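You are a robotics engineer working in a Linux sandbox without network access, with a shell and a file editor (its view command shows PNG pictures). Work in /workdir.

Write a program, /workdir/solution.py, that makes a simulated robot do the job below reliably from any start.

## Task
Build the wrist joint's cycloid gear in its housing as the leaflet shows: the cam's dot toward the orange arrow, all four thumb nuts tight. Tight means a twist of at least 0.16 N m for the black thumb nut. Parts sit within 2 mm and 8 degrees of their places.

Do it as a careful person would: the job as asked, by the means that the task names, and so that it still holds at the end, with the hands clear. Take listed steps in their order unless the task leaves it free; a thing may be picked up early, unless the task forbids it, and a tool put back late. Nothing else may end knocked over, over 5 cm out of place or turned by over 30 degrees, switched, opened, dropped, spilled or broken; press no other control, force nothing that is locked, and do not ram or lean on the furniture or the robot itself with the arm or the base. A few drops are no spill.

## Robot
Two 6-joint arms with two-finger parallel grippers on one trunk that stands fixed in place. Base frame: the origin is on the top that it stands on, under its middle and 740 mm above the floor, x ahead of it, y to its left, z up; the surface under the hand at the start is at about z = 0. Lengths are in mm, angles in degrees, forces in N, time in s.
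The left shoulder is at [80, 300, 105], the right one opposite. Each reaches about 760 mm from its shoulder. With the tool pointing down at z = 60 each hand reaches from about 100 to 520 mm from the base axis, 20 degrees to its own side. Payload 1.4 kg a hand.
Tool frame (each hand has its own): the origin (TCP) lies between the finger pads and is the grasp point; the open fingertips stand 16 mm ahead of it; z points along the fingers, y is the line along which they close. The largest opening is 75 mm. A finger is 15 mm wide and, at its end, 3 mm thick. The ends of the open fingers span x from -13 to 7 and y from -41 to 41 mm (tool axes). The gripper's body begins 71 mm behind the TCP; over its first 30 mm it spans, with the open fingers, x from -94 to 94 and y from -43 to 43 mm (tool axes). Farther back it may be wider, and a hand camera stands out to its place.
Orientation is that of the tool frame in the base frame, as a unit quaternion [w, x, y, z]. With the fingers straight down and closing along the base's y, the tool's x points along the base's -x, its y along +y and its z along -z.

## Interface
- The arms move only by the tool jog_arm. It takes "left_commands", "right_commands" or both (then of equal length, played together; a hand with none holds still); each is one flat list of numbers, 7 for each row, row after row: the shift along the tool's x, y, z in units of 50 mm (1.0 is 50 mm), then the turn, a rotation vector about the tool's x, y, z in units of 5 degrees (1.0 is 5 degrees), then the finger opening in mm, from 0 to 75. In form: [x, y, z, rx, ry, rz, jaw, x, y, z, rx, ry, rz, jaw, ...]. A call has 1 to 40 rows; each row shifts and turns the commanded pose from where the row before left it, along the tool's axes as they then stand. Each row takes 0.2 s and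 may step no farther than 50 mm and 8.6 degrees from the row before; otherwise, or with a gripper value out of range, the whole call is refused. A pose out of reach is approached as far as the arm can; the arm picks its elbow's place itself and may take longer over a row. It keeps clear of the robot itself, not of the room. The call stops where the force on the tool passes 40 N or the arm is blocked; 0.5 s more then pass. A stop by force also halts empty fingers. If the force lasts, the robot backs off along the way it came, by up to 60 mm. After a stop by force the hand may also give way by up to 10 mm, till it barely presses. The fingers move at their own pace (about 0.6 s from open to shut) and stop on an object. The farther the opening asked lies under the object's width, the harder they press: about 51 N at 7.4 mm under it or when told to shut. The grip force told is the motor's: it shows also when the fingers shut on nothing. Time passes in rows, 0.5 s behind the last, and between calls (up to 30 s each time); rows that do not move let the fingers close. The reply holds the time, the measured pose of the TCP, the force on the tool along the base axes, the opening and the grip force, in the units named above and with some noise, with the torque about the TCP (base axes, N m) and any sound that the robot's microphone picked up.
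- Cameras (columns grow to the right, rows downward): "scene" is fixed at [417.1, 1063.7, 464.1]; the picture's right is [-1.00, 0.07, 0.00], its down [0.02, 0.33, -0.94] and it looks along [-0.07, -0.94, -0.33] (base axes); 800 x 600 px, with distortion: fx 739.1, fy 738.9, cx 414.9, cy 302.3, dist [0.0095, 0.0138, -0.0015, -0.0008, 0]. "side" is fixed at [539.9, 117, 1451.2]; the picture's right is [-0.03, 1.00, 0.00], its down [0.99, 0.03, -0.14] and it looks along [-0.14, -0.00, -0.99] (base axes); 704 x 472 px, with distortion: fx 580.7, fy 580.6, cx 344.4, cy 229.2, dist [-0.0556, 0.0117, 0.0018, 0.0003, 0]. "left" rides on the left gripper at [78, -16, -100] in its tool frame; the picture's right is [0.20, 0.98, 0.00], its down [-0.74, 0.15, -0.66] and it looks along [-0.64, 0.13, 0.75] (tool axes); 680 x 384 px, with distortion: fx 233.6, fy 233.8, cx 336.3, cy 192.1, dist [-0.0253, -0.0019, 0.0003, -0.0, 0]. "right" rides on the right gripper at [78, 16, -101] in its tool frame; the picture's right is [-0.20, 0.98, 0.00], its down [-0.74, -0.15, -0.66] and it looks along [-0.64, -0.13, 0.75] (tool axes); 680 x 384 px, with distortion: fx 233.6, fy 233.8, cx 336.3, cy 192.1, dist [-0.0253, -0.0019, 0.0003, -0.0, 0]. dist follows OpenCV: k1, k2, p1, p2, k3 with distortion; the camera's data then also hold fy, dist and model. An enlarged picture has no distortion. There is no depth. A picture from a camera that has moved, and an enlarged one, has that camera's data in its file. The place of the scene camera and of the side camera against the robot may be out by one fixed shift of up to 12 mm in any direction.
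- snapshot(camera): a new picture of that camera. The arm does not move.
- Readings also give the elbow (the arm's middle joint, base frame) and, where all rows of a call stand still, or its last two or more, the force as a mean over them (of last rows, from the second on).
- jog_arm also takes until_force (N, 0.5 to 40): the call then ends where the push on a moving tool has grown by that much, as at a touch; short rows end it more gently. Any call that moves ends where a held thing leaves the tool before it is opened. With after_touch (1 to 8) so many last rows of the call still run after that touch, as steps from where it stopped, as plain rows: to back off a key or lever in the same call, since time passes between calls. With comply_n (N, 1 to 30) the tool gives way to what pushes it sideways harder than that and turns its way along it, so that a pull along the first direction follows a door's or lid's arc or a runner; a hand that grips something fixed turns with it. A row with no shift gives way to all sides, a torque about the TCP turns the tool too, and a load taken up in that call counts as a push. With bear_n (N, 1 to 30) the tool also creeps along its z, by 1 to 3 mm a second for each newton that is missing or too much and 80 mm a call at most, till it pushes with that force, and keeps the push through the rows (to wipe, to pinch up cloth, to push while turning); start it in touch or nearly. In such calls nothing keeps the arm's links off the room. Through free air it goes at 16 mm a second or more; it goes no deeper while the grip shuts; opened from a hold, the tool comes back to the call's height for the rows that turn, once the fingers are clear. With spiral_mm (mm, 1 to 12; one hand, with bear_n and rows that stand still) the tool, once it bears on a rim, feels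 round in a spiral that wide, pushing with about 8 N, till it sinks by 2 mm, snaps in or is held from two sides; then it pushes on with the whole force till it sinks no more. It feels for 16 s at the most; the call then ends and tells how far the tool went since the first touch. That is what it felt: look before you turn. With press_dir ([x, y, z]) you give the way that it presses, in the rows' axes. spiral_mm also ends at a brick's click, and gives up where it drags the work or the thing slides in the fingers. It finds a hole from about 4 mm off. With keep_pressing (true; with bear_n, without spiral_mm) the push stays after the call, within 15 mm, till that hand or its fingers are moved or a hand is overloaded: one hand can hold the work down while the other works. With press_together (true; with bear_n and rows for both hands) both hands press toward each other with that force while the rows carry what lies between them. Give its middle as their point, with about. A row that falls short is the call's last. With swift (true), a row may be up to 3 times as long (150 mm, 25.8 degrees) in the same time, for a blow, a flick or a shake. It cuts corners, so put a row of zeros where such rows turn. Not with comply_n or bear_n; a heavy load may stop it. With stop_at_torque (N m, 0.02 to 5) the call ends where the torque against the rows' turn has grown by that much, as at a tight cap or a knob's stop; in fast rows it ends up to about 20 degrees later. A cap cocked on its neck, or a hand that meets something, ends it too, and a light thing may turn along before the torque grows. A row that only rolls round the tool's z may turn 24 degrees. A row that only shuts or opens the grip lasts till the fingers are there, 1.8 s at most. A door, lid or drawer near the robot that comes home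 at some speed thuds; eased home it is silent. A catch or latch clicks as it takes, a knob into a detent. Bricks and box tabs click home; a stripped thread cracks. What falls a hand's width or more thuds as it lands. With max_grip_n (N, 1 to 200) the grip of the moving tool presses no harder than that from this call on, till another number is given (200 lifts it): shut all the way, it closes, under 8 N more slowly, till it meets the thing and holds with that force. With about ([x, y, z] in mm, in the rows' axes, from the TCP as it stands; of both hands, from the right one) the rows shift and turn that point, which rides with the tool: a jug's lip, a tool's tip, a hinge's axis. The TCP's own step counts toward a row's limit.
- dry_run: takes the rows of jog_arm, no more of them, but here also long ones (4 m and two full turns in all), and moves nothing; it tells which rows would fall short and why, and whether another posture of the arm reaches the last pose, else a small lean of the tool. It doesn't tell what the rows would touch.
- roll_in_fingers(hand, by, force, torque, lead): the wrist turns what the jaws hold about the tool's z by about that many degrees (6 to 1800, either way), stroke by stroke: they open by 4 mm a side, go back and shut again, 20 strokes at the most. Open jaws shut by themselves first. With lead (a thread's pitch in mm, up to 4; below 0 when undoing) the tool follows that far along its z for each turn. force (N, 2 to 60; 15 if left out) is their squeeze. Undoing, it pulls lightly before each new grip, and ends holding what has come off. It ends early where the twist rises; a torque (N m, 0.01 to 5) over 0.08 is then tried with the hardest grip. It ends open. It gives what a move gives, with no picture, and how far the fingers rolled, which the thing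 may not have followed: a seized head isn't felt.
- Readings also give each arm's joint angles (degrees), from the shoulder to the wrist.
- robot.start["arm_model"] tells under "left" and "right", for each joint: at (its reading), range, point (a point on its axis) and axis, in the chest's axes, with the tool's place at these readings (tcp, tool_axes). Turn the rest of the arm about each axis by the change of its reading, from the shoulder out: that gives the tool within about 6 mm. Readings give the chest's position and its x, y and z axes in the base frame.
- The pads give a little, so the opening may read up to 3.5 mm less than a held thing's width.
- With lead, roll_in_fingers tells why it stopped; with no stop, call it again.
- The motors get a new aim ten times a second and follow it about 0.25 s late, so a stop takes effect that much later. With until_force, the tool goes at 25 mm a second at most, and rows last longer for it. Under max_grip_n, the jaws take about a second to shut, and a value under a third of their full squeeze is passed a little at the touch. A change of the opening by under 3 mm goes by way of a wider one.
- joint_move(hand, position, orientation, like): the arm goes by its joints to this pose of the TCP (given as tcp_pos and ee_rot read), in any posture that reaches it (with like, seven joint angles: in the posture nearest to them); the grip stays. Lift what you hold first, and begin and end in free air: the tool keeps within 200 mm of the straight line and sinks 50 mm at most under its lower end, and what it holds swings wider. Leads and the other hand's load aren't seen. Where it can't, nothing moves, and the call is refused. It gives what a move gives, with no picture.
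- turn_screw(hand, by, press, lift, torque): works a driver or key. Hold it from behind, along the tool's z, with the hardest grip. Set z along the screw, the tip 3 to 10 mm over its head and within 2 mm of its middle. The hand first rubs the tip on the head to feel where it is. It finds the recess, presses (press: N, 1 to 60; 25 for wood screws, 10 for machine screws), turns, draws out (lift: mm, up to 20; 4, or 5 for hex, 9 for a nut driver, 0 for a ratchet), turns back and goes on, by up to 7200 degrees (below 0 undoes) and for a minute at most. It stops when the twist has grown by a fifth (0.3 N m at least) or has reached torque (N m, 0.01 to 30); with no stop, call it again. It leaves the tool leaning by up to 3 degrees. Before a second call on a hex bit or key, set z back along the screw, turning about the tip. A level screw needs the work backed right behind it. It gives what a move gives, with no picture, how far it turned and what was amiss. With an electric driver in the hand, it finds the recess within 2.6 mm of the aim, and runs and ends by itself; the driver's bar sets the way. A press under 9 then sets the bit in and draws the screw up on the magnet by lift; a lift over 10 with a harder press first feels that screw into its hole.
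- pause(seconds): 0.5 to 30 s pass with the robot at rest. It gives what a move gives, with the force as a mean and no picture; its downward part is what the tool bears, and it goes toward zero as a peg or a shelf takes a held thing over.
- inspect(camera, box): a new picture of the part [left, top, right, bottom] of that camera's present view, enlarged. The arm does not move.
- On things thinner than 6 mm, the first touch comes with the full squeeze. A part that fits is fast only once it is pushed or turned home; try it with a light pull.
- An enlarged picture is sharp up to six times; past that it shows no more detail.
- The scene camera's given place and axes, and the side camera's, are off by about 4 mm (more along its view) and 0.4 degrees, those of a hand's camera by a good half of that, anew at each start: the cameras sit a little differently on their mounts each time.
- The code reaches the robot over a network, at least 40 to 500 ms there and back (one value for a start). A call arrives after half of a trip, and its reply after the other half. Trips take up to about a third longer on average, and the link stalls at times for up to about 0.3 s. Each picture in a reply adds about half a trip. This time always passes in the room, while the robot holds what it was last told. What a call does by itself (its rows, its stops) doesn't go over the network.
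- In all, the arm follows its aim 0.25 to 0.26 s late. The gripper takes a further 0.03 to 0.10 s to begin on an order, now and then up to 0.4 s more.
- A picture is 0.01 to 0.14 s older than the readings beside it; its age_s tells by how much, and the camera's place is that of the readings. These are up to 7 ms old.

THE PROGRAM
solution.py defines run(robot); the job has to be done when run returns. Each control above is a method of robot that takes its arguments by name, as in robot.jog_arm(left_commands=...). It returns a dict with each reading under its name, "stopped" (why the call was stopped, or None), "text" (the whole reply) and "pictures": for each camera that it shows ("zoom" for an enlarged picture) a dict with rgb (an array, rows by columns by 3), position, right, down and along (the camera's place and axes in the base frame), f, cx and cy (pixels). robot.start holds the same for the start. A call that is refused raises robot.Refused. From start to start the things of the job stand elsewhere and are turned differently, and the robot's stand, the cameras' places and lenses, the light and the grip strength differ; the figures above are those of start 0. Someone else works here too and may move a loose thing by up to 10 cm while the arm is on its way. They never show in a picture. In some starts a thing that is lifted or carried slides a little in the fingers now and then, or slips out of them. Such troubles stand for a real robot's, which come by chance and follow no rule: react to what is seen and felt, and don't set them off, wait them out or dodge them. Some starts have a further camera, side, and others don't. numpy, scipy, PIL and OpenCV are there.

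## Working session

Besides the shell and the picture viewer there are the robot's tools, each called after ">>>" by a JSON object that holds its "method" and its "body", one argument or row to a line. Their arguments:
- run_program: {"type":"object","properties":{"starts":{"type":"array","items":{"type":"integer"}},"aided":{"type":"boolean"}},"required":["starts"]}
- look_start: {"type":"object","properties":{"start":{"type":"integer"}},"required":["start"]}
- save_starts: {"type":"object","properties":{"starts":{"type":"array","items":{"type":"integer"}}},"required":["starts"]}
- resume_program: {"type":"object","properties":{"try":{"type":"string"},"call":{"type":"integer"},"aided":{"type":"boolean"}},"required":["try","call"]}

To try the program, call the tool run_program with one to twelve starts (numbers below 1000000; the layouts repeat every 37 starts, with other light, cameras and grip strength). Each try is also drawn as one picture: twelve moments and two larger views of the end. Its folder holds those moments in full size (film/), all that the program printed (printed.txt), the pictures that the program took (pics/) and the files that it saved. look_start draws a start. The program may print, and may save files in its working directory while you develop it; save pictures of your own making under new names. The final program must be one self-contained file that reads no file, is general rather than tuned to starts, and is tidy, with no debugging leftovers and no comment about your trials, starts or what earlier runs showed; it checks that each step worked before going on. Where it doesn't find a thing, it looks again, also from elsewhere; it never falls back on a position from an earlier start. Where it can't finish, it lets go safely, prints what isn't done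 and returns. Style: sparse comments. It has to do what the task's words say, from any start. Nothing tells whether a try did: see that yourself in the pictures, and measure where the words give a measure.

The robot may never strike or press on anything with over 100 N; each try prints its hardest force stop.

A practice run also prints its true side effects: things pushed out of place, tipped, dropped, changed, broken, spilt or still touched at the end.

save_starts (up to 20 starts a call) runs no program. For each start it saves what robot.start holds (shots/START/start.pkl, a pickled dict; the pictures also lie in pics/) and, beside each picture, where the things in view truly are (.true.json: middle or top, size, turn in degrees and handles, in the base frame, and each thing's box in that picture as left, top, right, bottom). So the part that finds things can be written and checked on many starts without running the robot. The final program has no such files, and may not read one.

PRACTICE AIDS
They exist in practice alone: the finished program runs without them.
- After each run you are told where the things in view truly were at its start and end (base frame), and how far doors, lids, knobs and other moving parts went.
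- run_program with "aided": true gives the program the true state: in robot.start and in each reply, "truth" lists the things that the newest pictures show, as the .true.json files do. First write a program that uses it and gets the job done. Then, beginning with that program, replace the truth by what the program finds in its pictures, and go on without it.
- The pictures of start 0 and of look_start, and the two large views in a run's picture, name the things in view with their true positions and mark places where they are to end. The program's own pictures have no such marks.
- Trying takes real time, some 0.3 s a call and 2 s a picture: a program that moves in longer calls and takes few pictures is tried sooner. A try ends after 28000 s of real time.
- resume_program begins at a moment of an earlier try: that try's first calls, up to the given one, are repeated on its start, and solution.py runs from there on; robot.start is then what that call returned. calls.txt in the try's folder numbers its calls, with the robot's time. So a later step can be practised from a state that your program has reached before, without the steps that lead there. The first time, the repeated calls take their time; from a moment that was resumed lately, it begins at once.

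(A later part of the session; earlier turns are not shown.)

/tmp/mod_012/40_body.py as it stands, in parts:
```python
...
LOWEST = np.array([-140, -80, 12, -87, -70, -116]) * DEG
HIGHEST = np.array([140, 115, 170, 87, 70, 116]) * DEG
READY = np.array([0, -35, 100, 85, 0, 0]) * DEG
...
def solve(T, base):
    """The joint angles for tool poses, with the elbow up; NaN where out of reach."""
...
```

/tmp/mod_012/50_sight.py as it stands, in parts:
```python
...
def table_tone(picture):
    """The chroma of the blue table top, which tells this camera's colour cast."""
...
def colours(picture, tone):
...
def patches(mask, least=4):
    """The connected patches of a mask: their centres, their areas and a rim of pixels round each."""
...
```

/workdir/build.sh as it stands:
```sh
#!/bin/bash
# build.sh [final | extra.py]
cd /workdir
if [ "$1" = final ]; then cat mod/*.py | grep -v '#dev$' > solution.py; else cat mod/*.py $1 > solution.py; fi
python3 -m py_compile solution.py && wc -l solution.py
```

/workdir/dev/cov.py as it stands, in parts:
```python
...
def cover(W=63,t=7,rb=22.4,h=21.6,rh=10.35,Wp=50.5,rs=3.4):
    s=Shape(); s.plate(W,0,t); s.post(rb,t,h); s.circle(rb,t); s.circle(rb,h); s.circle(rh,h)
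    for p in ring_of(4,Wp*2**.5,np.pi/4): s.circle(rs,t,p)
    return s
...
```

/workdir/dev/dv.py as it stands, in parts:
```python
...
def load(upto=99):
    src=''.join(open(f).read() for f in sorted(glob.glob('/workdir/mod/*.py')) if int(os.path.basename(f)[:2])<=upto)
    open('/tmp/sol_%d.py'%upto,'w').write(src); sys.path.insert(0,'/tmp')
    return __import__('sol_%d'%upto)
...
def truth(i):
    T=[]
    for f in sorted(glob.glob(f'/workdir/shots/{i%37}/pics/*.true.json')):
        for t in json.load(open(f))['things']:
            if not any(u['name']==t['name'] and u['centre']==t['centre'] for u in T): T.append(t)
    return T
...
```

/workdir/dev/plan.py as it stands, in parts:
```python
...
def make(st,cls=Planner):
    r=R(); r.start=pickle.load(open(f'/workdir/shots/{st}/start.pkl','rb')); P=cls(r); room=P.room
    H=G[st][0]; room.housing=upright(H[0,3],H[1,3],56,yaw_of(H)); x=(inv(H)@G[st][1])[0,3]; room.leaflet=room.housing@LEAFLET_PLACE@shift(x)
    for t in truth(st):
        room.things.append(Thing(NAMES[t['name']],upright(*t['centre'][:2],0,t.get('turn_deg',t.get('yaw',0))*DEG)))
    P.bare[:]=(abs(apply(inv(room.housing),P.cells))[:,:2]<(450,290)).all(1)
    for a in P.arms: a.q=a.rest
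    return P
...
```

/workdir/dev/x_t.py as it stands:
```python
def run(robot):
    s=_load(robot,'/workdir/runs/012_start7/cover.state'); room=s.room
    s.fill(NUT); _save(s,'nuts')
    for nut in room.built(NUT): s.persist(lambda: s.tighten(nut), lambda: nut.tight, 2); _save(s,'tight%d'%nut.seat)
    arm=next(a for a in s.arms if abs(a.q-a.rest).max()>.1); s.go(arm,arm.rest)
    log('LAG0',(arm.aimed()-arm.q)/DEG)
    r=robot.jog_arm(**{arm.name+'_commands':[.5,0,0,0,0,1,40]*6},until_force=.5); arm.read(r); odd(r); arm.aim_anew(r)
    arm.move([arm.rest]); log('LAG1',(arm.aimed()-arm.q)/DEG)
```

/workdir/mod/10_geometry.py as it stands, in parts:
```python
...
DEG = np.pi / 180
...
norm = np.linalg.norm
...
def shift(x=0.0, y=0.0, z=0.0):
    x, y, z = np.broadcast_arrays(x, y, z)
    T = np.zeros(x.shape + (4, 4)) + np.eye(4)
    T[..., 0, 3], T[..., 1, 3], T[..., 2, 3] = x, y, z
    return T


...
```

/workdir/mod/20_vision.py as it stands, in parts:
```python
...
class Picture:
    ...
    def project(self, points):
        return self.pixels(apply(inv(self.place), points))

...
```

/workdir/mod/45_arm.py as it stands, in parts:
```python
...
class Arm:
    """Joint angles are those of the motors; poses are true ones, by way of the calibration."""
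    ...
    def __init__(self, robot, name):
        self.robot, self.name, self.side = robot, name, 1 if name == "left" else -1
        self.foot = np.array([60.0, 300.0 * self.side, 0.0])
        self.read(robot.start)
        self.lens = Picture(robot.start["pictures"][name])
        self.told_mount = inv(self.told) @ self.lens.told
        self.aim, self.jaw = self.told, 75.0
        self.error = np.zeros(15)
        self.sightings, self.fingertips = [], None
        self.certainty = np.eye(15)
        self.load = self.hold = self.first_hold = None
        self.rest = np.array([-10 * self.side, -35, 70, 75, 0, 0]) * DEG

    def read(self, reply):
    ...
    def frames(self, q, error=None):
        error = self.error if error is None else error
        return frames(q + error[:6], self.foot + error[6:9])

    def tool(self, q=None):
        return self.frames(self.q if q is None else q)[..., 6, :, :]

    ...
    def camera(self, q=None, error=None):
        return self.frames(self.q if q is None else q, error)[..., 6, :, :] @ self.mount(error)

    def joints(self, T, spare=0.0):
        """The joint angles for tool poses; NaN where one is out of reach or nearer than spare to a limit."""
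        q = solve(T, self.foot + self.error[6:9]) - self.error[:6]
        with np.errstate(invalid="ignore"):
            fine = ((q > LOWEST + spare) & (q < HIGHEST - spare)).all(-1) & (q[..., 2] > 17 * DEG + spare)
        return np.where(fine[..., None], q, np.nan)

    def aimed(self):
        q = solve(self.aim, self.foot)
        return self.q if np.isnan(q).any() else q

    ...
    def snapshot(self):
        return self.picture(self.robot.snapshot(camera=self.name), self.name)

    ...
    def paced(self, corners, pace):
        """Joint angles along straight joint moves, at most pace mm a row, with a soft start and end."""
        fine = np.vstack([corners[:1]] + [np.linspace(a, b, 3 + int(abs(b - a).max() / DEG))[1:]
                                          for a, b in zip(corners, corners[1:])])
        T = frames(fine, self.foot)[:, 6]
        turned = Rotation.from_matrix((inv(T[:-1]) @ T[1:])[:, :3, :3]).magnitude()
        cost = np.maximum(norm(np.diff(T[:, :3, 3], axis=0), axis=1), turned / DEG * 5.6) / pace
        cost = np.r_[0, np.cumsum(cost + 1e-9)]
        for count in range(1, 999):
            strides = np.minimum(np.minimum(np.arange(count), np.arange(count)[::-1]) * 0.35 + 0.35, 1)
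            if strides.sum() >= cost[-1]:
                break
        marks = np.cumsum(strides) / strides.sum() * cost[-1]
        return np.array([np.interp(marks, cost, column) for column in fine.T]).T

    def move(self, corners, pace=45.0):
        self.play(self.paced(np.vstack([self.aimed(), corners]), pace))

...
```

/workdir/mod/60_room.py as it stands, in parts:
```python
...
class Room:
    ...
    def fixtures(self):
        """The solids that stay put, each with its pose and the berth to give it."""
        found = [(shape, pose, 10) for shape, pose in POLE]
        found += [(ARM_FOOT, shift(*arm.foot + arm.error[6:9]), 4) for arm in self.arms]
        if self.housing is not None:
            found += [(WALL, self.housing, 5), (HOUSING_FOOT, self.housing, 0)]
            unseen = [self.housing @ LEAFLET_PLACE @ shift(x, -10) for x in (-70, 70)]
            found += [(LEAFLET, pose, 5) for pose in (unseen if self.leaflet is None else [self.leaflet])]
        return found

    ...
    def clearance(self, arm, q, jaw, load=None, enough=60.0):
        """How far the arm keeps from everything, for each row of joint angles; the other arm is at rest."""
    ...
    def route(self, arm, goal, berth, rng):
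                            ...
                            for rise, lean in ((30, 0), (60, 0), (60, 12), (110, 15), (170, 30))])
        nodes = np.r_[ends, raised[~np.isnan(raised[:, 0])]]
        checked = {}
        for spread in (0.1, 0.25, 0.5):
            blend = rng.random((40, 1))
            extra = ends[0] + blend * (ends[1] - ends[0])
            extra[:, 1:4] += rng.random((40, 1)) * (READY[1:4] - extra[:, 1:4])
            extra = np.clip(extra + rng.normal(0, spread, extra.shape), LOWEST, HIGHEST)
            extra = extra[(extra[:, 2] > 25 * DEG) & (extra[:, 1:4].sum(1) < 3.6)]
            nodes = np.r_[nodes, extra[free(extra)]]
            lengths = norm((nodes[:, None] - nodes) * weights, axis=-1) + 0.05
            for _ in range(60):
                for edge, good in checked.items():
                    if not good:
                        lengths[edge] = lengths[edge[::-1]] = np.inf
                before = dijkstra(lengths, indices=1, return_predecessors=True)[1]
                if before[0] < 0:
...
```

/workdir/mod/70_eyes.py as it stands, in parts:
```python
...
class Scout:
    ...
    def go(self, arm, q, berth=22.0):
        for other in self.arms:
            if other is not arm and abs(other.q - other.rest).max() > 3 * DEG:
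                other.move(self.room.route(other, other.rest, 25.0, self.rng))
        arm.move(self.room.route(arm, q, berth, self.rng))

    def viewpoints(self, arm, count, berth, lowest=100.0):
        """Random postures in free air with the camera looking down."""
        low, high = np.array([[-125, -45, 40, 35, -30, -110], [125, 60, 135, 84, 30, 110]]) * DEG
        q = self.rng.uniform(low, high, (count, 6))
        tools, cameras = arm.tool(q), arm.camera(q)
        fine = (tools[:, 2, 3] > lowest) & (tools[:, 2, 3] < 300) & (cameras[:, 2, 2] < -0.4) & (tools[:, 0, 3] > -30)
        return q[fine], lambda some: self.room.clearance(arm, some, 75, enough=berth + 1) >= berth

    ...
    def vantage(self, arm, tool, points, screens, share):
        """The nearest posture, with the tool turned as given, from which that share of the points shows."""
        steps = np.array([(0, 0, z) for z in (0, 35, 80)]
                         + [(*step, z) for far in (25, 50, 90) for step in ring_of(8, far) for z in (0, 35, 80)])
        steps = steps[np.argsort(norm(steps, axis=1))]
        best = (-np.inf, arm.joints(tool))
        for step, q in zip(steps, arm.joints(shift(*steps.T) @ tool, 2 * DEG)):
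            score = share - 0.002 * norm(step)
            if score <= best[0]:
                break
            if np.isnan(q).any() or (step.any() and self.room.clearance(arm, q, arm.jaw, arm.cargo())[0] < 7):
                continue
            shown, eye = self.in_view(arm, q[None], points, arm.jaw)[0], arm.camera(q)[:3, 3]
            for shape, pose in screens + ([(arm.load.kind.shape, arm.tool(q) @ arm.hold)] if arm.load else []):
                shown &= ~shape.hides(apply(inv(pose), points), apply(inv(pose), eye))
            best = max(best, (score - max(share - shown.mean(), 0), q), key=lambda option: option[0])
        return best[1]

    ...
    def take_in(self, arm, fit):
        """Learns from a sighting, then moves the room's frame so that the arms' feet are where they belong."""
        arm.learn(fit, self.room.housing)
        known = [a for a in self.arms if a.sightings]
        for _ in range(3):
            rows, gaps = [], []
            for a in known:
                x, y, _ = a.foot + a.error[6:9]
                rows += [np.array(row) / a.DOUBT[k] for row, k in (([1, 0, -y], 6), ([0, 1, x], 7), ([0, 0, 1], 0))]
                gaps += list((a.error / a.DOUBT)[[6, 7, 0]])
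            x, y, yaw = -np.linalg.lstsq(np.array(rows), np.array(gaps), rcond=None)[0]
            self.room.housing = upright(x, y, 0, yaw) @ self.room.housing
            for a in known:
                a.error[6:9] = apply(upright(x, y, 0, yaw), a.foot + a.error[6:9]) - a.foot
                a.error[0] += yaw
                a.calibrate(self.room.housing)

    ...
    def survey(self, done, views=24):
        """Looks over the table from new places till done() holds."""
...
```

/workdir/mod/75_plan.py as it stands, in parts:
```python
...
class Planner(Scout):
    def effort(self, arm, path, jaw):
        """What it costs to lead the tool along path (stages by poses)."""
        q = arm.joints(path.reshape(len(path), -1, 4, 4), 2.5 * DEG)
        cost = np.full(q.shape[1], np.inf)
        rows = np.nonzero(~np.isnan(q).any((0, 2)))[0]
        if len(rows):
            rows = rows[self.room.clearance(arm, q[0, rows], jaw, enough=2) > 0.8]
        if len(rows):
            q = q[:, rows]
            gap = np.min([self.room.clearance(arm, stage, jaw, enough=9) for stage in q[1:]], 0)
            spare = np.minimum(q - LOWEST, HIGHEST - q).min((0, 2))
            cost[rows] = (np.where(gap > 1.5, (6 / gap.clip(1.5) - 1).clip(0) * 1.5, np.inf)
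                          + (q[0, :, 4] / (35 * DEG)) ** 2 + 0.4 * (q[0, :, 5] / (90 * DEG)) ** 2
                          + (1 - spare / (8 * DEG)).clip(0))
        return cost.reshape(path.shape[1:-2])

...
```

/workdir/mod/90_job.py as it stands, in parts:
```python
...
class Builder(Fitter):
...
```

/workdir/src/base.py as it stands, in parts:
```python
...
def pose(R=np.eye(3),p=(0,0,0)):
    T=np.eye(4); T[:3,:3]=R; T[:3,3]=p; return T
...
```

```bash
cd /workdir && cat > /tmp/a.py <<'E'
import sys; sys.path.insert(0,'dev')
from dv import *
D=np.pi/180
out=pickle.load(open('runs/014_start7/lag.pkl','rb'))
for row in out[1:]:
    last=cv2.cvtColor(row[-1][2],cv2.COLOR_RGB2GRAY)
    print('move end',row[0][0],row[0][1]/D)
    orb=cv2.SIFT_create(contrastThreshold=.01); k2,d2=orb.detectAndCompute(last,None)
    for t,q,im in row[1:]:
        g=cv2.cvtColor(im,cv2.COLOR_RGB2GRAY); k1,d1=orb.detectAndCompute(g,None)
        m=[a for a,b in cv2.BFMatcher().knnMatch(d1,d2,2) if a.distance<.7*b.distance]
        d=np.array([np.subtract(k1[a.queryIdx].pt,k2[a.trainIdx].pt) for a in m if not(200<k1[a.queryIdx].pt[0]<480 and k1[a.queryIdx].pt[1]>140)])
        print('  ',t,q/D,np.median(d,0),len(d))
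E
python3 /tmp/a.py; head -30 runs/014_start7/calls.txt | tr '\n' ';'
```

```text
move end 7.7 [-11.6   58.97  27.12  69.78  -0.32  -1.44]
   None [-11.64  58.18  28.19  69.49  -0.33  -1.45] [-2.73 47.29] 27
   None [-11.66  58.26  28.49  69.89  -0.35  -1.46] [-4.28 43.18] 32
   None [-11.65  58.31  28.35  70.05  -0.34  -1.46] [-2.54 33.51] 48
   None [-11.65  58.31  28.34  70.06  -0.34  -1.46] [-2.47 24.59] 57
   None [-11.65  58.3   28.38  70.03  -0.34  -1.46] [-1.52 16.54] 76
   None [-11.66  58.31  28.37  70.04  -0.35  -1.47] [-0.82  7.38] 98
   None [-11.65  58.41  27.79  70.1   -0.34  -1.46] [-0.02  0.11] 158
   None [-11.65  58.4   27.81  70.08  -0.34  -1.46] [-0.01  0.01] 174
   None [-11.65  58.4   27.82  70.08  -0.34  -1.46] [-0.01  0.  ] 181
   None [-11.65  58.39  27.83  70.07  -0.34  -1.46] [-0.01  0.01] 169
   None [-11.65  58.39  27.83  70.07  -0.34  -1.46] [-0.01  0.01] 192
   None [-11.65  58.39  27.84  70.06  -0.34  -1.46] [0. 0.] 308
move end 13.1 [-10.49  26.36  48.81  83.61 -23.11 -27.74]
   None [-10.5   26.17  49.38  83.74 -23.17 -27.62] [  3.59 -29.78] 397
   None [-10.54  26.22  49.23  83.63 -23.2  -27.62] [  3.73 -24.56] 401
   None [-10.56  26.24  49.18  83.63 -23.2  -27.64] [  3.84 -18.76] 416
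   None [-10.56  26.23  49.2   83.62 -23.2  -27.64] [  3.05 -12.93] 438
   None [-10.56  26.2   49.25  83.54 -23.2  -27.63] [ 2.37 -7.25] 461
   None [-10.61  25.28  50.09  82.94 -23.26 -27.55] [ 0.31 -2.25] 511
   None [-10.6   25.31  50.2   82.98 -23.26 -27.59] [ 0.03 -0.06] 635
   None [-10.6   25.32  50.19  82.99 -23.26 -27.59] [ 0.03 -0.05] 668
   None [-10.6   25.32  50.19  82.99 -23.26 -27.59] [ 0.02 -0.03] 685
   None [-10.6   25.33  50.19  83.   -23.26 -27.59] [ 0.01 -0.02] 654
   None [-10.6   25.33  50.19  83.   -23.26 -27.59] [ 0.01 -0.01] 691
   None [-10.6   25.3   50.23  82.99 -23.26 -27.59] [0. 0.] 889
move end 18.4 [-11.28  44.9   54.54  55.04  -0.1   -0.08]
   None [-11.24  44.81  54.91  54.76  -0.06   0.01] [-0.16 -0.11] 146
   None [-11.24  44.82  54.9   54.76  -0.07   0.01] [-0.05 -0.09] 138
   None [-11.24  44.82  54.9   54.77  -0.06   0.01] [-0.08 -0.1 ] 137
   None [-11.24  44.82  54.9   54.77  -0.06   0.01] [-0.12 -0.08] 144
   None [-11.24  44.82  54.89  54.77  -0.06   0.01] [-0.06 -0.04] 135
   None [-11.24  44.83  54.89  54.78  -0.06   0.01] [-0.1  -0.05] 137
   None [-11.24  44.83  54.89  54.78  -0.06   0.01] [-0.03 -0.06] 153
   None [-11.24  44.83  54.89  54.78  -0.06   0.01] [-0.02 -0.05] 156
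   None [-11.24  44.83  54.91  54.76  -0.06   0.01] [-0.01 -0.01] 160
   None [-11.24  44.83  54.91  54.76  -0.06   0.01] [-0.   -0.01] 172
   None [-11.25  44.84  54.89  54.77  -0.07   0.  ] [-0.01 -0.01] 183
   None [-11.25  44.84  54.89  54.77  -0.07   0.  ] [0. 0.] 304
move end 24.3 [-10.02 -20.05 100.46  79.46   0.06  -0.13]
   None [-10.   -20.14 100.58  79.37   0.04  -0.01] [ 0.03 -0.08] 727
   None [-10.   -20.14 100.58  79.37   0.03  -0.01] [ 0.03 -0.07] 731
   None [-10.   -20.14 100.58  79.37   0.03  -0.01] [ 0.03 -0.07] 750
   None [-10.   -20.14 100.58  79.37   0.04  -0.01] [ 0.02 -0.06] 737
   None [-10.   -20.14 100.58  79.37   0.04  -0.01] [ 0.02 -0.05] 747
   None [-10.   -20.14 100.58  79.37   0.04  -0.01] [ 0.01 -0.04] 764
   None [-10.   -20.14 100.58  79.37   0.04  -0.01] [ 0.02 -0.04] 776
   None [-10.   -20.14 100.58  79.37   0.04  -0.01] [ 0.02 -0.03] 781
   None [-10.   -20.14 100.58  79.37   0.04  -0.01] [ 0.01 -0.02] 817
   None [-10.   -20.14 100.58  79.37   0.04  -0.01] [ 0.01 -0.02] 820
   None [-10.   -20.14 100.61  79.35   0.04  -0.01] [ 0.   -0.01] 834
   None [-10.   -20.14 100.61  79.35   0.04  -0.01] [0. 0.] 1120
1 2.3 s jog_arm;2 4.6 s jog_arm;3 7.7 s jog_arm;4 7.8 s snapshot;5 8.1 s snapshot;6 8.4 s snapshot;7 8.7 s snapshot;8 8.9 s snapshot;9 9.2 s snapshot;10 9.5 s snapshot;11 9.8 s snapshot;12 10.1 s snapshot;13 10.3 s snapshot;14 10.6 s snapshot;15 10.9 s snapshot;16 13.1 s jog_arm;17 13.2 s snapshot;18 13.5 s snapshot;19 13.8 s snapshot;20 14.0 s snapshot;21 14.3 s snapshot;22 14.6 s snapshot;23 14.9 s snapshot;24 15.1 s snapshot;25 15.4 s snapshot;26 15.7 s snapshot;27 15.9 s snapshot;28 16.2 s snapshot;29 18.4 s jog_arm;30 18.6 s snapshot;
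```

```bash
cd /workdir && cat > /tmp/x.py <<'E'
def run(robot):
    s=Builder(robot); arm=s.arms[1]; arm.jaw=33.
    def post(q3,z=150,pitch=150):
        q=np.array([[-11,a,q3,pitch-a-q3,0,0] for a in np.arange(-30,90,.5)])*DEG
        return q[abs(arm.tool(q)[:,2,3]-z).argmin()]
    arm.move([READY]); arm.move([post(90)]); robot.pause(seconds=1)
    out=[]
    seq=[(q3,45) for a in (55,45,38,33,28,23) for q3 in (a,90)]+[(28,15),(90,15),(45,45),(28,45),(23,45),(28,45),(45,45),(28,10),(23,10),(45,10)]
    for q3,pace in seq:
        arm.move([post(q3)],pace); q0=arm.q
        a=robot.snapshot(camera='right')['pictures']['right']['rgb']
        arm.read(robot.pause(seconds=3.5))
        b=robot.snapshot(camera='right')['pictures']['right']['rgb']
        out.append((q3,pace,q0,arm.q,a,b))
    _p.dump(out,open('lag.pkl','wb'))
E
./build.sh /tmp/x.py
```

```text
2099 solution.py
```

>>> {"method": "run_program", "body": {
  "starts": [7]
}}

```text
start 7: the program ran to its end; ended at 148 s after 91 calls; force stops 0; side effects: none; picture: runs/015_start7/film.png
truly, at the start (base frame, mm): eccentric cam middle [501.0, -117.0, 9.0], turned -44.0 degrees; bronze roller middle [239.0, -84.0, 8.0], turned -95.0 degrees; bronze roller middle [196.0, -154.0, 8.0], turned -82.0 degrees; bronze roller middle [164.0, 76.0, 8.0], turned -83.0 degrees; bronze roller middle [307.0, -26.0, 8.0], turned -81.0 degrees; bronze roller middle [229.0, 231.0, 8.0], turned 169.0 degrees; bronze roller middle [289.0, 56.0, 8.0], turned -152.0 degrees; bronze roller middle [223.0, 58.0, 8.0], turned 137.0 degrees; bronze roller middle [180.0, -207.0, 8.0], turned 164.0 degrees; cycloid disc middle [73.0, -80.0, 12.0], turned 99.0 degrees; output flange middle [292.0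, -223.0, 20.0], turned 34.0 degrees; ball bearing middle [451.0, -66.0, 5.0], turned -71.0 degrees; gear cover middle [535.0, -292.0, 11.0], turned -39.0 degrees; black thumb nut middle [437.0, -472.0, 8.0], turned -86.0 degrees; black thumb nut middle [602.0, -405.0, 8.0], turned -66.0 degrees; black thumb nut middle [717.0, -175.0, 8.0], turned 105.0 degrees
truly, at the end (base frame, mm): eccentric cam middle [501.0, -117.0, 9.0], turned -44.0 degrees; bronze roller middle [239.0, -84.0, 8.0], turned -95.0 degrees; bronze roller middle [196.0, -154.0, 8.0], turned -82.0 degrees; bronze roller middle [164.0, 76.0, 8.0], turned -83.0 degrees; bronze roller middle [307.0, -26.0, 8.0], turned -81.0 degrees; bronze roller middle [229.0, 231.0, 8.0], turned 169.0 degrees; bronze roller middle [289.0, 56.0, 8.0], turned -152.0 degrees; bronze roller middle [223.0, 58.0, 8.0], turned 137.0 degrees; bronze roller middle [180.0, -207.0, 8.0], turned 164.0 degrees; cycloid disc middle [73.0, -80.0, 12.0], turned 99.0 degrees; output flange middle [292.0, -223.0, 20.0], turned 34.0 degrees; ball bearing middle [451.0, -66.0, 5.0], turned -71.0 degrees; gear cover middle [535.0, -292.0, 11.0], turned -39.0 degrees; black thumb nut middle [437.0, -472.0, 8.0], turned -86.0 degrees; black thumb nut middle [602.0, -405.0, 8.0], turned -66.0 degrees; black thumb nut middle [717.0, -175.0, 8.0], turned 105.0 degrees
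```

```bash
cd /workdir && cat > /tmp/a.py <<'E'
import sys; sys.path.insert(0,'dev')
from dv import *
D=np.pi/180
out=pickle.load(open(sys.argv[1]+'/lag.pkl','rb'))
for q3,pace,q0,q1,a,b in out:
    orb=cv2.SIFT_create(contrastThreshold=.01); k2,d2=orb.detectAndCompute(cv2.cvtColor(b,cv2.COLOR_RGB2GRAY),None)
    k1,d1=orb.detectAndCompute(cv2.cvtColor(a,cv2.COLOR_RGB2GRAY),None)
    m=[a for a,b in cv2.BFMatcher().knnMatch(d1,d2,2) if a.distance<.7*b.distance]
    d=np.array([np.subtract(k1[a.queryIdx].pt,k2[a.trainIdx].pt) for a in m if not(200<k1[a.queryIdx].pt[0]<480 and k1[a.queryIdx].pt[1]>140)])
    print(q3,pace,q0/D,(q1-q0)/D,np.median(d,0),len(d))
E
python3 /tmp/a.py runs/015_start7; python3 -c "
import pickle;s=pickle.load(open('shots/7/start.pkl','rb'));print([(j['range']) for j in s['arm_model']['right']['joints']] if 'joints' in s['arm_model']['right'] else s['arm_model']['right'].keys())"
```

```text
55 45 [-10.69  34.26  55.79  59.3    0.22   0.2 ] [-0.01  0.02 -0.08  0.06 -0.01 -0.01] [-0.09  0.01] 219
90 45 [-10.82  10.86  89.76  49.79   0.13   0.07] [ 0.03 -0.03  0.01  0.02  0.01  0.02] [0.09 0.14] 278
45 45 [-10.8   41.09  45.27  63.83   0.15   0.2 ] [ 0.06  0.05 -0.26  0.09  0.13  0.02] [-0.04  0.42] 174
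90 45 [-10.86  10.7   90.22  49.49   0.11   0.04] [-0.03 -0.01  0.02 -0.   -0.02 -0.03] [-0.03  0.07] 332
38 45 [-10.92  44.78  38.85  65.97   0.26   0.07] [ 0.01  0.29 -0.26  0.56 -0.09 -0.1 ] [-0.57 10.66] 100
90 45 [-10.91  10.92  89.46  49.54   0.3    0.06] [-0.04 -0.25  0.83 -0.1  -0.09 -0.03] [ 0.13 -9.07] 235
33 45 [-10.82  45.95  36.18  66.13   0.29   0.08] [-0.05 -0.18  0.25  0.54 -0.09 -0.05] [-1.27 19.22] 91
90 45 [-11.03  10.88  89.53  49.63   0.14  -0.01] [ 0.04 -0.08 -0.03 -0.02  0.12  0.  ] [ -0.33 -15.62] 200
28 45 [-11.02  48.05  31.87  68.85   0.14   0.02] [-0.04 -0.48  0.26  0.22 -0.02 -0.04] [-2.78 22.59] 87
90 45 [-10.97  11.01  88.97  50.32   0.16  -0.09] [-0.03  0.    0.16 -0.38 -0.04 -0.02] [  0.23 -27.09] 171
23 45 [-10.82  51.36  25.37  71.89   0.21   0.09] [-0.1  -0.18  2.7   0.11 -0.03 -0.04] [-1.85 16.06] 96
90 45 [-10.88  10.89  89.31  50.45   0.23  -0.03] [-0.03 -0.06  0.33 -0.62 -0.04 -0.  ] [  0.86 -38.27] 151
28 15 [-10.92  49.76  29.43  70.4    0.23  -0.05] [-0.   -0.01  0.19  0.16 -0.08  0.02] [-1.4  19.41] 78
90 15 [-10.86  10.88  88.72  49.74   0.24   0.02] [-0.04  0.04  0.34  0.1  -0.09 -0.02] [ 0.07 -0.74] 281
45 45 [-10.79  41.05  45.46  63.88   0.23  -0.04] [-0.13 -0.06 -0.56  0.04 -0.08  0.02] [0.01 0.03] 210
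28 45 [-10.83  49.49  29.51  69.76   0.18  -0.04] [-0.07 -0.19  0.09  0.64  0.02  0.04] [-1.33 19.34] 82
23 45 [-10.91  51.68  25.33  72.09   0.2   -0.01] [ 0.04 -0.01  0.01  0.36  0.05  0.01] [-0.87  9.5 ] 128
28 45 [-10.88  51.41  28.46  71.85   0.21  -0.04] [-0.01  0.19  0.08 -0.27 -0.01 -0.01] [  0.54 -10.77] 104
45 45 [-10.85  41.92  45.14  64.66   0.22  -0.01] [-0.   -0.89  0.17 -0.7  -0.01  0.03] [  1.36 -14.73] 122
28 10 [-10.88  49.35  30.26  69.99   0.25  -0.01] [ 0.   -0.14  0.08  0.06  0.    0.  ] [-0.65 14.  ] 108
23 10 [-10.9  50.9  25.7  72.    0.2   0. ] [-0.04  0.19 -0.71  0.68 -0.05 -0.02] [-1.23 10.6 ] 110
45 10 [-10.91  41.73  44.99  64.66   0.16  -0.06] [ 0.03  0.69  0.06 -0.31  0.08  0.12] [  2.36 -29.55] 85
dict_keys(['at', 'range', 'point', 'axis', 'slides', 'tcp', 'tool_axes'])
```

```bash
cd /workdir && cat > /tmp/a.py <<'E'
import sys; sys.path.insert(0,'dev')
from dv import *
S=load(); D=S.DEG
class U(pickle.Unpickler):
    def find_class(s,m,n): return getattr(S,n) if n=='Picture' else super().find_class(m,n)
d,arms,room,things=U(open('runs/012_start7/cover.state','rb')).load()
a=S.Arm.__new__(S.Arm); a.__dict__.update(arms[1]); print(a.error[:6]/D,a.error[6:9],arms[0]['error'][:6]/D,arms[0]['error'][6:9])
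st=pickle.load(open('shots/7/start.pkl','rb')); print(st['arm_model']['right']['range'],st['arm_model']['right']['point'])
out=pickle.load(open('runs/015_start7/lag.pkl','rb'))
ims=[]
for q3,pace,q0,q1,A,B in out[:12]:
    row=[]
    for q,im in ((q0,A),(q1,B)):
        p=S.Picture(dict(st['pictures']['right'],rgb=im)); p.place=a.camera(q)
        uv=p.project(np.array([[584,-405,9.],[648,-375,9]]))
        m=S.colours(p,S.table_tone(p))['black']
        c=np.array([c for c,ar,_ in S.patches(m) if 30<ar<2500])
        row.append([ (c[np.linalg.norm(c-u,axis=1).argmin()]-u) for u in uv][0])
    print(q3,q1/D,row)
E
python3 /tmp/a.py
```

```text
[ 0.18  0.61  0.36  3.6  -0.02 -0.  ] [-0.22 -1.62  0.44] [-0.03  0.49  0.56  3.83 -2.01  0.98] [ 0.22  1.62 -0.5 ]
[[-148.0, 173.0], [-88.0, 118.0], [0.0, 0.0], [2.0, 175.0], [-88.0, 88.0], [2.0, 178.0], [-118.0, 118.0]] [[60.0, -300.0, -40.9], [80.0, -299.8, 0.0], [80.0, -299.8, 0.0], [197.5, -299.1, 236.5], [449.2, -297.4, 252.2], [486.4, -297.2, 177.0], [445.9, -297.3, 142.9]]
55 [-10.7   34.29  55.71  59.36   0.21   0.19] [array([-1.03,  0.62]), array([-1.04,  0.79])]
90 [-10.79  10.84  89.77  49.81   0.14   0.09] [array([-0.76, -0.78]), array([-0.8, -0.7])]
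45 [-10.75  41.14  45.01  63.92   0.28   0.22] [array([0.13, 2.18]), array([0.13, 2.81])]
90 [-10.89  10.69  90.24  49.48   0.09   0.01] [array([-0.61, -0.41]), array([-0.82, -0.52])]
38 [-10.91  45.07  38.58  66.53   0.18  -0.03] [array([ 4.  , 27.35]), array([0.33, 4.18])]
90 [-10.96  10.67  90.29  49.45   0.2    0.03] [array([-2.75, -8.69]), array([-1.21, -0.55])]
33 [-10.88  45.77  36.43  66.67   0.2    0.03] [array([ 8.36, 44.67]), array([0.77, 4.78])]
90 [-10.99  10.81  89.5   49.61   0.26  -0.01] [array([ -4.38, -18.74]), array([-1.46, -0.93])]
28 [-11.07  47.57  32.13  69.07   0.12  -0.02] [array([ 7.7 , 46.51]), array([0.52, 7.64])]
90 [-11.    11.01  89.13  49.94   0.12  -0.11] [array([ 25.69, -22.12]), array([-0.46, -0.59])]
23 [-10.92  51.18  28.07  72.     0.18   0.05] [array([ 38.38, -33.73]), array([ 2.92, 12.93])]
90 [-10.91  10.82  89.64  49.83   0.19  -0.03] [array([ 22.89, -40.28]), array([-0.44, -0.73])]
```

```bash
cd /workdir && ls runs/*/survey.state; cat > /tmp/a.py <<'E'
import sys; sys.path.insert(0,'dev')
from dv import *
S=load(); D=S.DEG
class U(pickle.Unpickler):
    def find_class(s,m,n): return getattr(S,n) if n=='Picture' else super().find_class(m,n)
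rows=[]
for f in sorted(glob.glob('runs/*/survey.state')):
    try: d,arms,room,things=U(open(f,'rb')).load()
    except Exception as e: print(f,e); continue
    L=int(f.split('start')[1].split('/')[0])
    T=np.array([t['centre'] for t in truth(L)])[:,:2]
    P=np.array([p[:2,3] for n,p,seat in things])
    A=np.eye(3)
    for it,th in enumerate((45,30,15,8,8)):
        Q=P@A[:2,:2].T+A[:2,2]; dd=np.linalg.norm(Q[:,None]-T,axis=2); k=dd.min(1)<th
        a,b=P[k],T[dd.argmin(1)[k]]
        if it==0: A[:2,2]=np.median(b-a,0); continue
        u,_,v=np.linalg.svd((b-b.mean(0)).T@(a-a.mean(0))); A[:2,:2]=u@v; A[:2,2]=b.mean(0)-u@v@a.mean(0)
    yaw=np.arctan2(A[1,0],A[0,0])
    st=pickle.load(open(f'shots/{L}/start.pkl','rb'))
    for arm in arms:
        e=arm['error'].copy(); foot=arm['foot']; base=foot+e[6:9]; base[:2]=A[:2,:2]@base[:2]+A[:2,2]; e[0]+=yaw
        out=[]
        for q0 in ([0,26,72,83,0,0],[0,0,100,80,0,0],[0,-20,110,61,0,0]):
            q0=np.array(q0)*D
            out.append(S.frames(q0,foot)[6][:3,3]-S.frames(q0+e[:6],foot)[6][:3,3])
        print(f[5:16],arm['name'][0],e[:6]/D,'shift',base-foot,'pred',*out,k.sum(),round(float(dd.min(1)[k].mean()),1))
        rows.append((e[:6],base-foot,arm['side']))
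pickle.dump(rows,open('/tmp/rows.pkl','wb'))
E
python3 /tmp/a.py
```

```text
runs/012_start0/survey.state
runs/012_start2/survey.state
runs/012_start3/survey.state
runs/012_start4/survey.state
runs/012_start6/survey.state
runs/012_start7/survey.state
012_start0/ l [-0.93  0.66 -1.65  0.4  -3.99 -2.28] shift [-6.23 -2.7  -3.64] pred [-4.89 -4.27 -2.77] [-5.38 -6.06 -4.16] [-4.21 -5.67 -6.33] 16 3.0
012_start0/ r [0.43 0.34 0.96 0.73 2.28 0.67] shift [ 5.29 -1.86  2.82] pred [6.49 3.6  4.42] [6.56 4.44 3.9 ] [5.49 4.24 7.56] 16 3.0
012_start2/ l [ 0.78  0.48 -0.15  4.64 -0.59  1.1 ] shift [ 8.01  2.54 -3.95] pred [18.53 -6.93 -2.68] [18.43 -5.41 -3.28] [18.01 -5.76  6.54] 15 1.8
012_start2/ r [ 0.86  0.39 -0.62 -5.34  0.09  2.27] shift [-26.1   -1.62  -1.07] pred [-24.97  -6.96   3.31] [-25.26  -5.29   2.11] [-23.54  -5.64 -10.31] 15 1.8
012_start3/ l [ 0.54  0.44 -0.61 -0.01  2.12 -0.35] shift [-2.56  2.42 -0.88] pred [-2.55  3.22  0.15] [-2.79  4.26 -0.74] [-2.45  4.03 -1.79] 16 1.8
012_start3/ r [0.65 0.27 0.47 0.31 2.92 1.43] shift [ 0.95 -2.81  0.81] pred [2.87 3.54 2.71] [2.86 4.8  2.24] [2.32 4.51 3.98] 16 1.8
012_start4/ l [ 0.18  0.4  -0.    0.98  0.11 -2.48] shift [ 1.5   5.36 -0.91] pred [3.89 1.21 1.34] [3.78 1.55 0.63] [3.42 1.47 2.88] 16 2.5
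012_start4/ r [-0.31  0.96 -2.12  5.88 -0.81  0.11] shift [16.45 -1.38 -7.9 ] pred [16.13 -0.7  -7.91] [15.57 -1.3  -9.51] [16.4  -1.16 -0.82] 16 2.5
012_start6/ l [ 0.08  1.06 -1.79  0.62 -0.01  1.62] shift [-4.83  1.94 -3.61] pred [-4.51 -1.75 -0.93] [-5.14 -1.6  -3.08] [-4.28 -1.63 -4.92] 16 3.2
012_start6/ r [ 0.76  0.3   1.66  1.02  1.33 -0.11] shift [ 7.85 -1.72  3.82] pred [10.41 -0.43  6.34] [10.61  1.05  5.97] [ 8.93  0.69 11.66] 16 3.2
012_start7/ l [ 0.24  0.49  0.56  3.83 -2.01  0.98] shift [15.24  0.67 -0.5 ] pred [17.79 -7.93  0.53] [17.8  -7.46 -0.1 ] [16.89 -7.57  9.44] 16 2.4
012_start7/ r [ 0.45  0.61  0.36  3.6  -0.02 -0.  ] shift [17.67 -2.58  0.44] pred [16.03 -2.6   0.89] [15.96 -1.73  0.01] [15.07 -1.94  8.69] 16 2.4
```

```bash
cd /workdir && cat dev/safe.py dev/plan.py
```

```text
from dv import *
S=load(60); from sol_60 import *
G=pickle.load(open('gt.pkl','rb'))
class R: pass
rooms=[]
for st in range(37):
    r=R(); r.start=pickle.load(open(f'/workdir/shots/{st}/start.pkl','rb')); arms=[Arm(r,h) for h in ('left','right')]; room=Room(arms); H=G[st][0]; room.housing=upright(H[0,3],H[1,3],54,yaw_of(H)); x=(inv(H)@G[st][1])[0,3]; room.leaflet=room.housing@LEAFLET_PLACE@shift(x); rooms.append(room)
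print('start',np.percentile([r.clearance(a,a.q,75) for r in rooms for a in r.arms],[0,5,20]))
for q in ([-25,100,72],[-21,110,61],[-30,105,80],[-35,100,85],[-35,110,80],[-40,105,85],[-30,95,85],[-45,110,85]):
    o=[]
    for az in (-20,0,20,40):
        g=[];vis=[]
        for r in rooms:
            v=0
            for a in r.arms:
                qq=np.array([-a.side*az,*q,0,0])*DEG; g.append(r.clearance(a,np.linspace(a.q,qq,8)[1:],75,enough=99).min() if az==0 else r.clearance(a,qq,75,enough=99)[0])
                p=a.lens; p.place=a.camera(qq); p.hand=(hand_shape(75),inv(a.mount())); v=max(v,unhidden(p,apply(r.housing,np.c_[np.r_[ring_of(8,70),ring_of(8,40)],np.zeros(16)]),[]).mean())
            vis.append(v)
        o.append((az,int(min(g)),int((np.array(vis)>.8).sum())))
    print(q,np.round(a.tool(np.array([0,*q,0,0])*DEG)[[0,2],3]),o)
from dv import *
S=load(75); from sol_75 import *
G=pickle.load(open('gt.pkl','rb'))
class R: pass
NAMES={'eccentric cam':CAM,'bronze roller':ROLLER,'cycloid disc':DISC,'output flange':FLANGE,'ball bearing':BEARING,'gear cover':COVER,'black thumb nut':NUT}
def make(st,cls=Planner):
    r=R(); r.start=pickle.load(open(f'/workdir/shots/{st}/start.pkl','rb')); P=cls(r); room=P.room
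    H=G[st][0]; room.housing=upright(H[0,3],H[1,3],56,yaw_of(H)); x=(inv(H)@G[st][1])[0,3]; room.leaflet=room.housing@LEAFLET_PLACE@shift(x)
    for t in truth(st):
        room.things.append(Thing(NAMES[t['name']],upright(*t['centre'][:2],0,t.get('turn_deg',t.get('yaw',0))*DEG)))
    P.bare[:]=(abs(apply(inv(room.housing),P.cells))[:,:2]<(450,290)).all(1)
    for a in P.arms: a.q=a.rest
    return P
if __name__=='__main__':
  for st in map(int,sys.argv[1:]):
    P=make(st); room=P.room; out=[]; t0=time.time(); nrel=0
    for kind in KINDS:
        for seat in range(len(kind.seats)):
            L=room.loose(kind)
            if not L: continue
            th=min(L,key=lambda t:norm(t.pose[:2,3]-room.housing[:2,3])); p=P.plan(th,seat); nrel+=not p.direct
            d=min(norm(th.pose[:3,3]-a.foot) for a in P.arms); h=abs(apply(inv(room.housing),th.pose[:3,3])[:2]).max()
            if p.cost>11: out.append('%s:%.0f%s(d%d h%d)'%(kind.name[:3],p.cost,'*'*(not p.direct)+'s'*(p.spare<10),d,h))
            th.seat=seat; th.pose=room.housing@kind.seats[seat]
    print(st,'%.0fs'%(time.time()-t0),'rel',nrel,*out,flush=True)
```

```bash
cd /workdir && python3 - <<'E'
import re
def sub(f,a,b,n=1):
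    s=open(f).read(); assert s.count(a)>=1,(f,a); open(f,'w').write(s.replace(a,b) if n==0 else s.replace(a,b,n))
f='mod/45_arm.py'
sub(f,'''    def joints(self, T, spare=0.0):
        """The joint angles for tool poses; NaN where one is out of reach or nearer than spare to a limit."""
        q = solve(T, self.foot + self.error[6:9]) - self.error[:6]
        with np.errstate(invalid="ignore"):
            fine = ((q > LOWEST + spare) & (q < HIGHEST - spare)).all(-1) & (q[..., 2] > 17 * DEG + spare)
        return np.where(fine[..., None], q, np.nan)
''','''    def true_foot(self):
        """Where the foot stands, given that the TCP is read about right in front of it."""
        return self.tool(READY)[:3, 3] - frames(READY, np.zeros(3))[6, :3, 3]

    def true_joints(self, q):
        return solve(self.tool(q), self.true_foot())

    def joints(self, T, spare=0.0):
        """The joint angles for tool poses; NaN where one is out of reach or nearer than spare to a limit."""
        q = solve(T, self.foot + self.error[6:9]) - self.error[:6]
        elbow = np.minimum(q[..., 2], solve(T, self.true_foot())[..., 2])
        with np.errstate(invalid="ignore"):
            fine = ((q > LOWEST + spare) & (q < HIGHEST - spare)).all(-1) & (elbow > 20 * DEG + 3 * spare)
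        return np.where(fine[..., None], q, np.nan)

    def strain(self, q):
        """Grows from zero as the elbow nears straight or the wrist nears the foot's axis; there readings mislead."""
        elbow = np.minimum(q[..., 2], np.nan_to_num(self.true_joints(q)[..., 2]))
        wrist = self.frames(q)[..., 4, :2, 3]
        out = np.minimum(norm(wrist - self.true_foot()[:2], axis=-1), norm(wrist - self.foot[:2], axis=-1))
        return np.maximum((56 * DEG - elbow) / (12 * DEG), (110 - out) / 35).clip(0)
''')
sub(f,'''        cost = np.maximum(norm(np.diff(T[:, :3, 3], axis=0), axis=1), turned / DEG * 5.6) / pace
''','''        cost = np.maximum(norm(np.diff(T[:, :3, 3], axis=0), axis=1), turned / DEG * 5.6) / pace
        # The readings' error may change only slowly, or the true joints fall behind.
        cost = np.fmax(cost, abs(np.diff(self.true_joints(fine) - fine, axis=0)).max(1) / (0.7 * DEG))
        cost = np.maximum(cost, abs(np.diff(fine[:, 2])) / (2 * DEG) * (self.strain(fine)[1:] - 0.7))
''')
f='mod/60_room.py'
sub(f,'shift(*arm.foot + arm.error[6:9]), 4)','shift(*arm.true_foot()[:2]), 4)')
sub(f,"extra[(extra[:, 2] > 25 * DEG) & (extra[:, 1:4].sum(1) < 3.6)]","extra[(arm.strain(extra) < 0.5) & (extra[:, 1:4].sum(1) < 3.6)]")
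f='mod/70_eyes.py'
sub(f,"if other is not arm and abs(other.q - other.rest).max() > 3 * DEG:","if other is not arm and abs(other.aimed() - other.rest).max() > DEG:")
sub(f,"[[-125, -45, 40, 35, -30, -110]","[[-125, -45, 60, 35, -30, -110]")
sub(f,'''        return q[fine], lambda''','''        fine[fine] = arm.strain(q[fine]) == 0
        return q[fine], lambda''')
sub(f,'''                x, y, _ = a.foot + a.error[6:9]
                rows += [np.array(row) / a.DOUBT[k] for row, k in (([1, 0, -y], 6), ([0, 1, x], 7), ([0, 0, 1], 0))]
                gaps += list((a.error / a.DOUBT)[[6, 7, 0]])
''','''                x, y, _ = a.true_foot()
                rows += [[1, 0, -y], [0, 1, x], [0, 0, 300]]
                gaps += [x - a.foot[0], y - a.foot[1], 300 * a.error[0]]
''')
sub(f,"            score = share - 0.002 * norm(step)\n            if score <= best[0]:\n                break\n","            score = share - 0.002 * norm(step)\n            if score <= best[0]:\n                break\n")
sub(f,"best = max(best, (score - max(share - shown.mean(), 0), q), key=lambda option: option[0])","score -= max(share - shown.mean(), 0) + 0.1 * max(arm.strain(q) - arm.strain(best[1]), 0)\n            best = max(best, (score, q), key=lambda option: option[0])")
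f='mod/75_plan.py'
sub(f,"+ (1 - spare / (8 * DEG)).clip(0))","+ (1 - spare / (8 * DEG)).clip(0) + 1.5 * arm.strain(q[0]) ** 2)")
E
cat > dev/safe.py <<'E'
from plan import *
Ps=[make(st) for st in range(37)]
for q in ([-35,70,75],[-25,80,70],[-20,65,85],[-22,70,70],[-15,60,80],[-20,65,60],[-30,85,80],[-25,75,80],[-15,55,84]):
    o=[]
    for az in (-40,-25,-10,0,10,25):
        g=[]
        for P in Ps:
            for a in P.arms: a.rest=np.array([a.side*az,*q,0,0])*DEG
            for a in P.arms: g.append(P.room.clearance(a,np.linspace(READY+[-10*DEG*a.side,0,0,0,0,0],a.rest,6)[1:],75,enough=99).min())
        o.append((az,int(min(g))))
    F=frames(np.array([0,*q,0,0])*DEG,np.zeros(3)); print(q,F[4,[0,2],3],F[6,[0,2],3],o)
E
cd dev && python3 safe.py
```

```text
[-35, 70, 75] [ 29.49 531.05] [170.71 432.83] [(-40, 57), (-25, 57), (-10, 57), (0, 57), (10, 57), (25, 57)]
[-25, 80, 70] [135.32 491.5 ] [246.31 360.07] [(-40, 57), (-25, 57), (-10, 57), (0, 31), (10, 10), (25, -7)]
[-20, 65, 85] [117.21 521.18] [216.32 380.58] [(-40, 57), (-25, 57), (-10, 57), (0, 47), (10, 28), (25, 12)]
[-22, 70, 70] [128.36 523.56] [254.54 406.64] [(-40, 57), (-25, 57), (-10, 57), (0, 34), (10, 13), (25, -4)]
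[-15, 60, 80] [143.1  533.23] [254.09 401.8 ] [(-40, 57), (-25, 57), (-10, 55), (0, 26), (10, 4), (25, -15)]
[-20, 65, 60] [132.   549.59] [281.25 464.05] [(-40, 57), (-25, 57), (-10, 57), (0, 27), (10, 1), (25, -23)]
[-30, 85, 80] [106.6  470.98] [193.08 322.28] [(-40, 57), (-25, 57), (-10, 57), (0, 57), (10, 40), (25, 26)]
[-25, 75, 80] [114.23 500.14] [213.34 359.54] [(-40, 57), (-25, 57), (-10, 57), (0, 49), (10, 30), (25, 15)]
[-15, 55, 84] [124.54 544.87] [237.81 415.4 ] [(-40, 57), (-25, 57), (-10, 57), (0, 39), (10, 19), (25, 1)]
```

```bash
cd /workdir && sed -i 's/np.array(\[-10 \* self.side, -35, 70, 75, 0, 0\])/np.array([-10 * self.side, -20, 65, 85, 0, 0])/' mod/45_arm.py && cd dev && python3 - <<'E'
s=open('plan.py').read()
s=s.replace("""            if p.cost>11: out.append('%s:%.0f%s(d%d h%d)'%(kind.name[:3],p.cost,'*'*(not p.direct)+'s'*(p.spare<10),d,h))""","""            q=p.arm.joints(th.pose@p.grasp) if p.arm else np.zeros(6); sn=p.arm.strain(q) if p.arm else 9
            if p.cost>13 or sn>1: out.append('%s:%.0f%s(d%d h%d e%d s%.1f)'%(kind.name[:3],p.cost,'*'*(not p.direct)+'s'*(p.spare<10),d,h,q[2]/DEG,sn))""")
open('plan.py','w').write(s)
E
(OMP_NUM_THREADS=1 python3 plan.py $(seq 0 2 36) > /tmp/p0 & OMP_NUM_THREADS=1 python3 plan.py $(seq 1 2 35) > /tmp/p1; wait); sort -n /tmp/p0 /tmp/p1
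```

```text
1 33s rel 0
3 22s rel 0
5 29s rel 1
7 17s rel 1
9 18s rel 2 fla:13*(d688 h333 e34 s1.8)
11 13s rel 1
13 19s rel 0
15 21s rel 2
17 16s rel 0
19 12s rel 3Traceback (most recent call last):
  File "/workdir/dev/plan.py", line 5, in <module>
    NAMES={'eccentric cam':CAM,'bronze roller':ROLLER,'cycloid disc':DISC,'output flange':FLANGE,'ball bearing':BEARING,'gear cover':COVER,'black thumb nut':NUT}
                           ^^^
NameError: name 'CAM' is not defined
Traceback (most recent call last):
  File "/workdir/dev/plan.py", line 24, in <module>
    if p.cost>13 or sn>1: out.append('%s:%.0f%s(d%d h%d e%d s%.1f)'%(kind.name[:3],p.cost,'*'*(not p.direct)+'s'*(p.spare<10),d,h,q[2]/DEG,sn))
                                     ~~~~~~~~~~~~~~~~~~~~~~~~~~~~~~^~~~~~~~~~~~~~~~~~~~~~~~~~~~~~~~~~~~~~~~~~~~~~~~~~~~~~~~~~~~~~~~~~~~~~~~~~~
ValueError: cannot convert float NaN to integer
```

```bash
cd /workdir/dev && sed -i "s|open('/tmp/sol_%d.py'%upto,'w').write(src);|t='/tmp/tmp%d'%os.getpid(); open(t,'w').write(src); os.replace(t,'/tmp/sol_%d.py'%upto);|" dv.py && sed -i 's/q\[2\]\/DEG,sn/np.nan_to_num(q[2])\/DEG,sn/' plan.py && (OMP_NUM_THREADS=1 python3 plan.py $(seq 0 2 26) > /tmp/p0 & OMP_NUM_THREADS=1 python3 plan.py $(seq 21 2 35) $(seq 28 2 36) > /tmp/p1; wait); sort -n /tmp/p0 /tmp/p1
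```

```text
0 16s rel 1 rol:8*(d673 h313 e39 s1.4)
2 24s rel 0
4 25s rel 0
6 19s rel 2
8 17s rel 1
10 17s rel 1 dis:7*(d660 h275 e43 s1.0)
12 23s rel 0
14 18s rel 0
16 19s rel 0
18 20s rel 0 thu:inf(d731 h330 e0 snan)
20 23s rel 1
21 20s rel 0 thu:inf(d710 h364 e0 snan)
22 18s rel 0
23 22s rel 1 thu:inf(d702 h330 e0 snan)
24 16s rel 0
25 26s rel 1
26 16s rel 1
27 21s rel 0 bea:inf(d693 h406 e0 snan)
28 20s rel 0 bea:inf(d720 h358 e0 snan)
29 20s rel 0
30 18s rel 0
31 19s rel 0
32 26s rel 1 thu:inf(d499 h94 e0 snan)
33 23s rel 0
34 15s rel 0 dis:inf(d706 h269 e0 snan)
35 20s rel 0
36 19s rel 0
```

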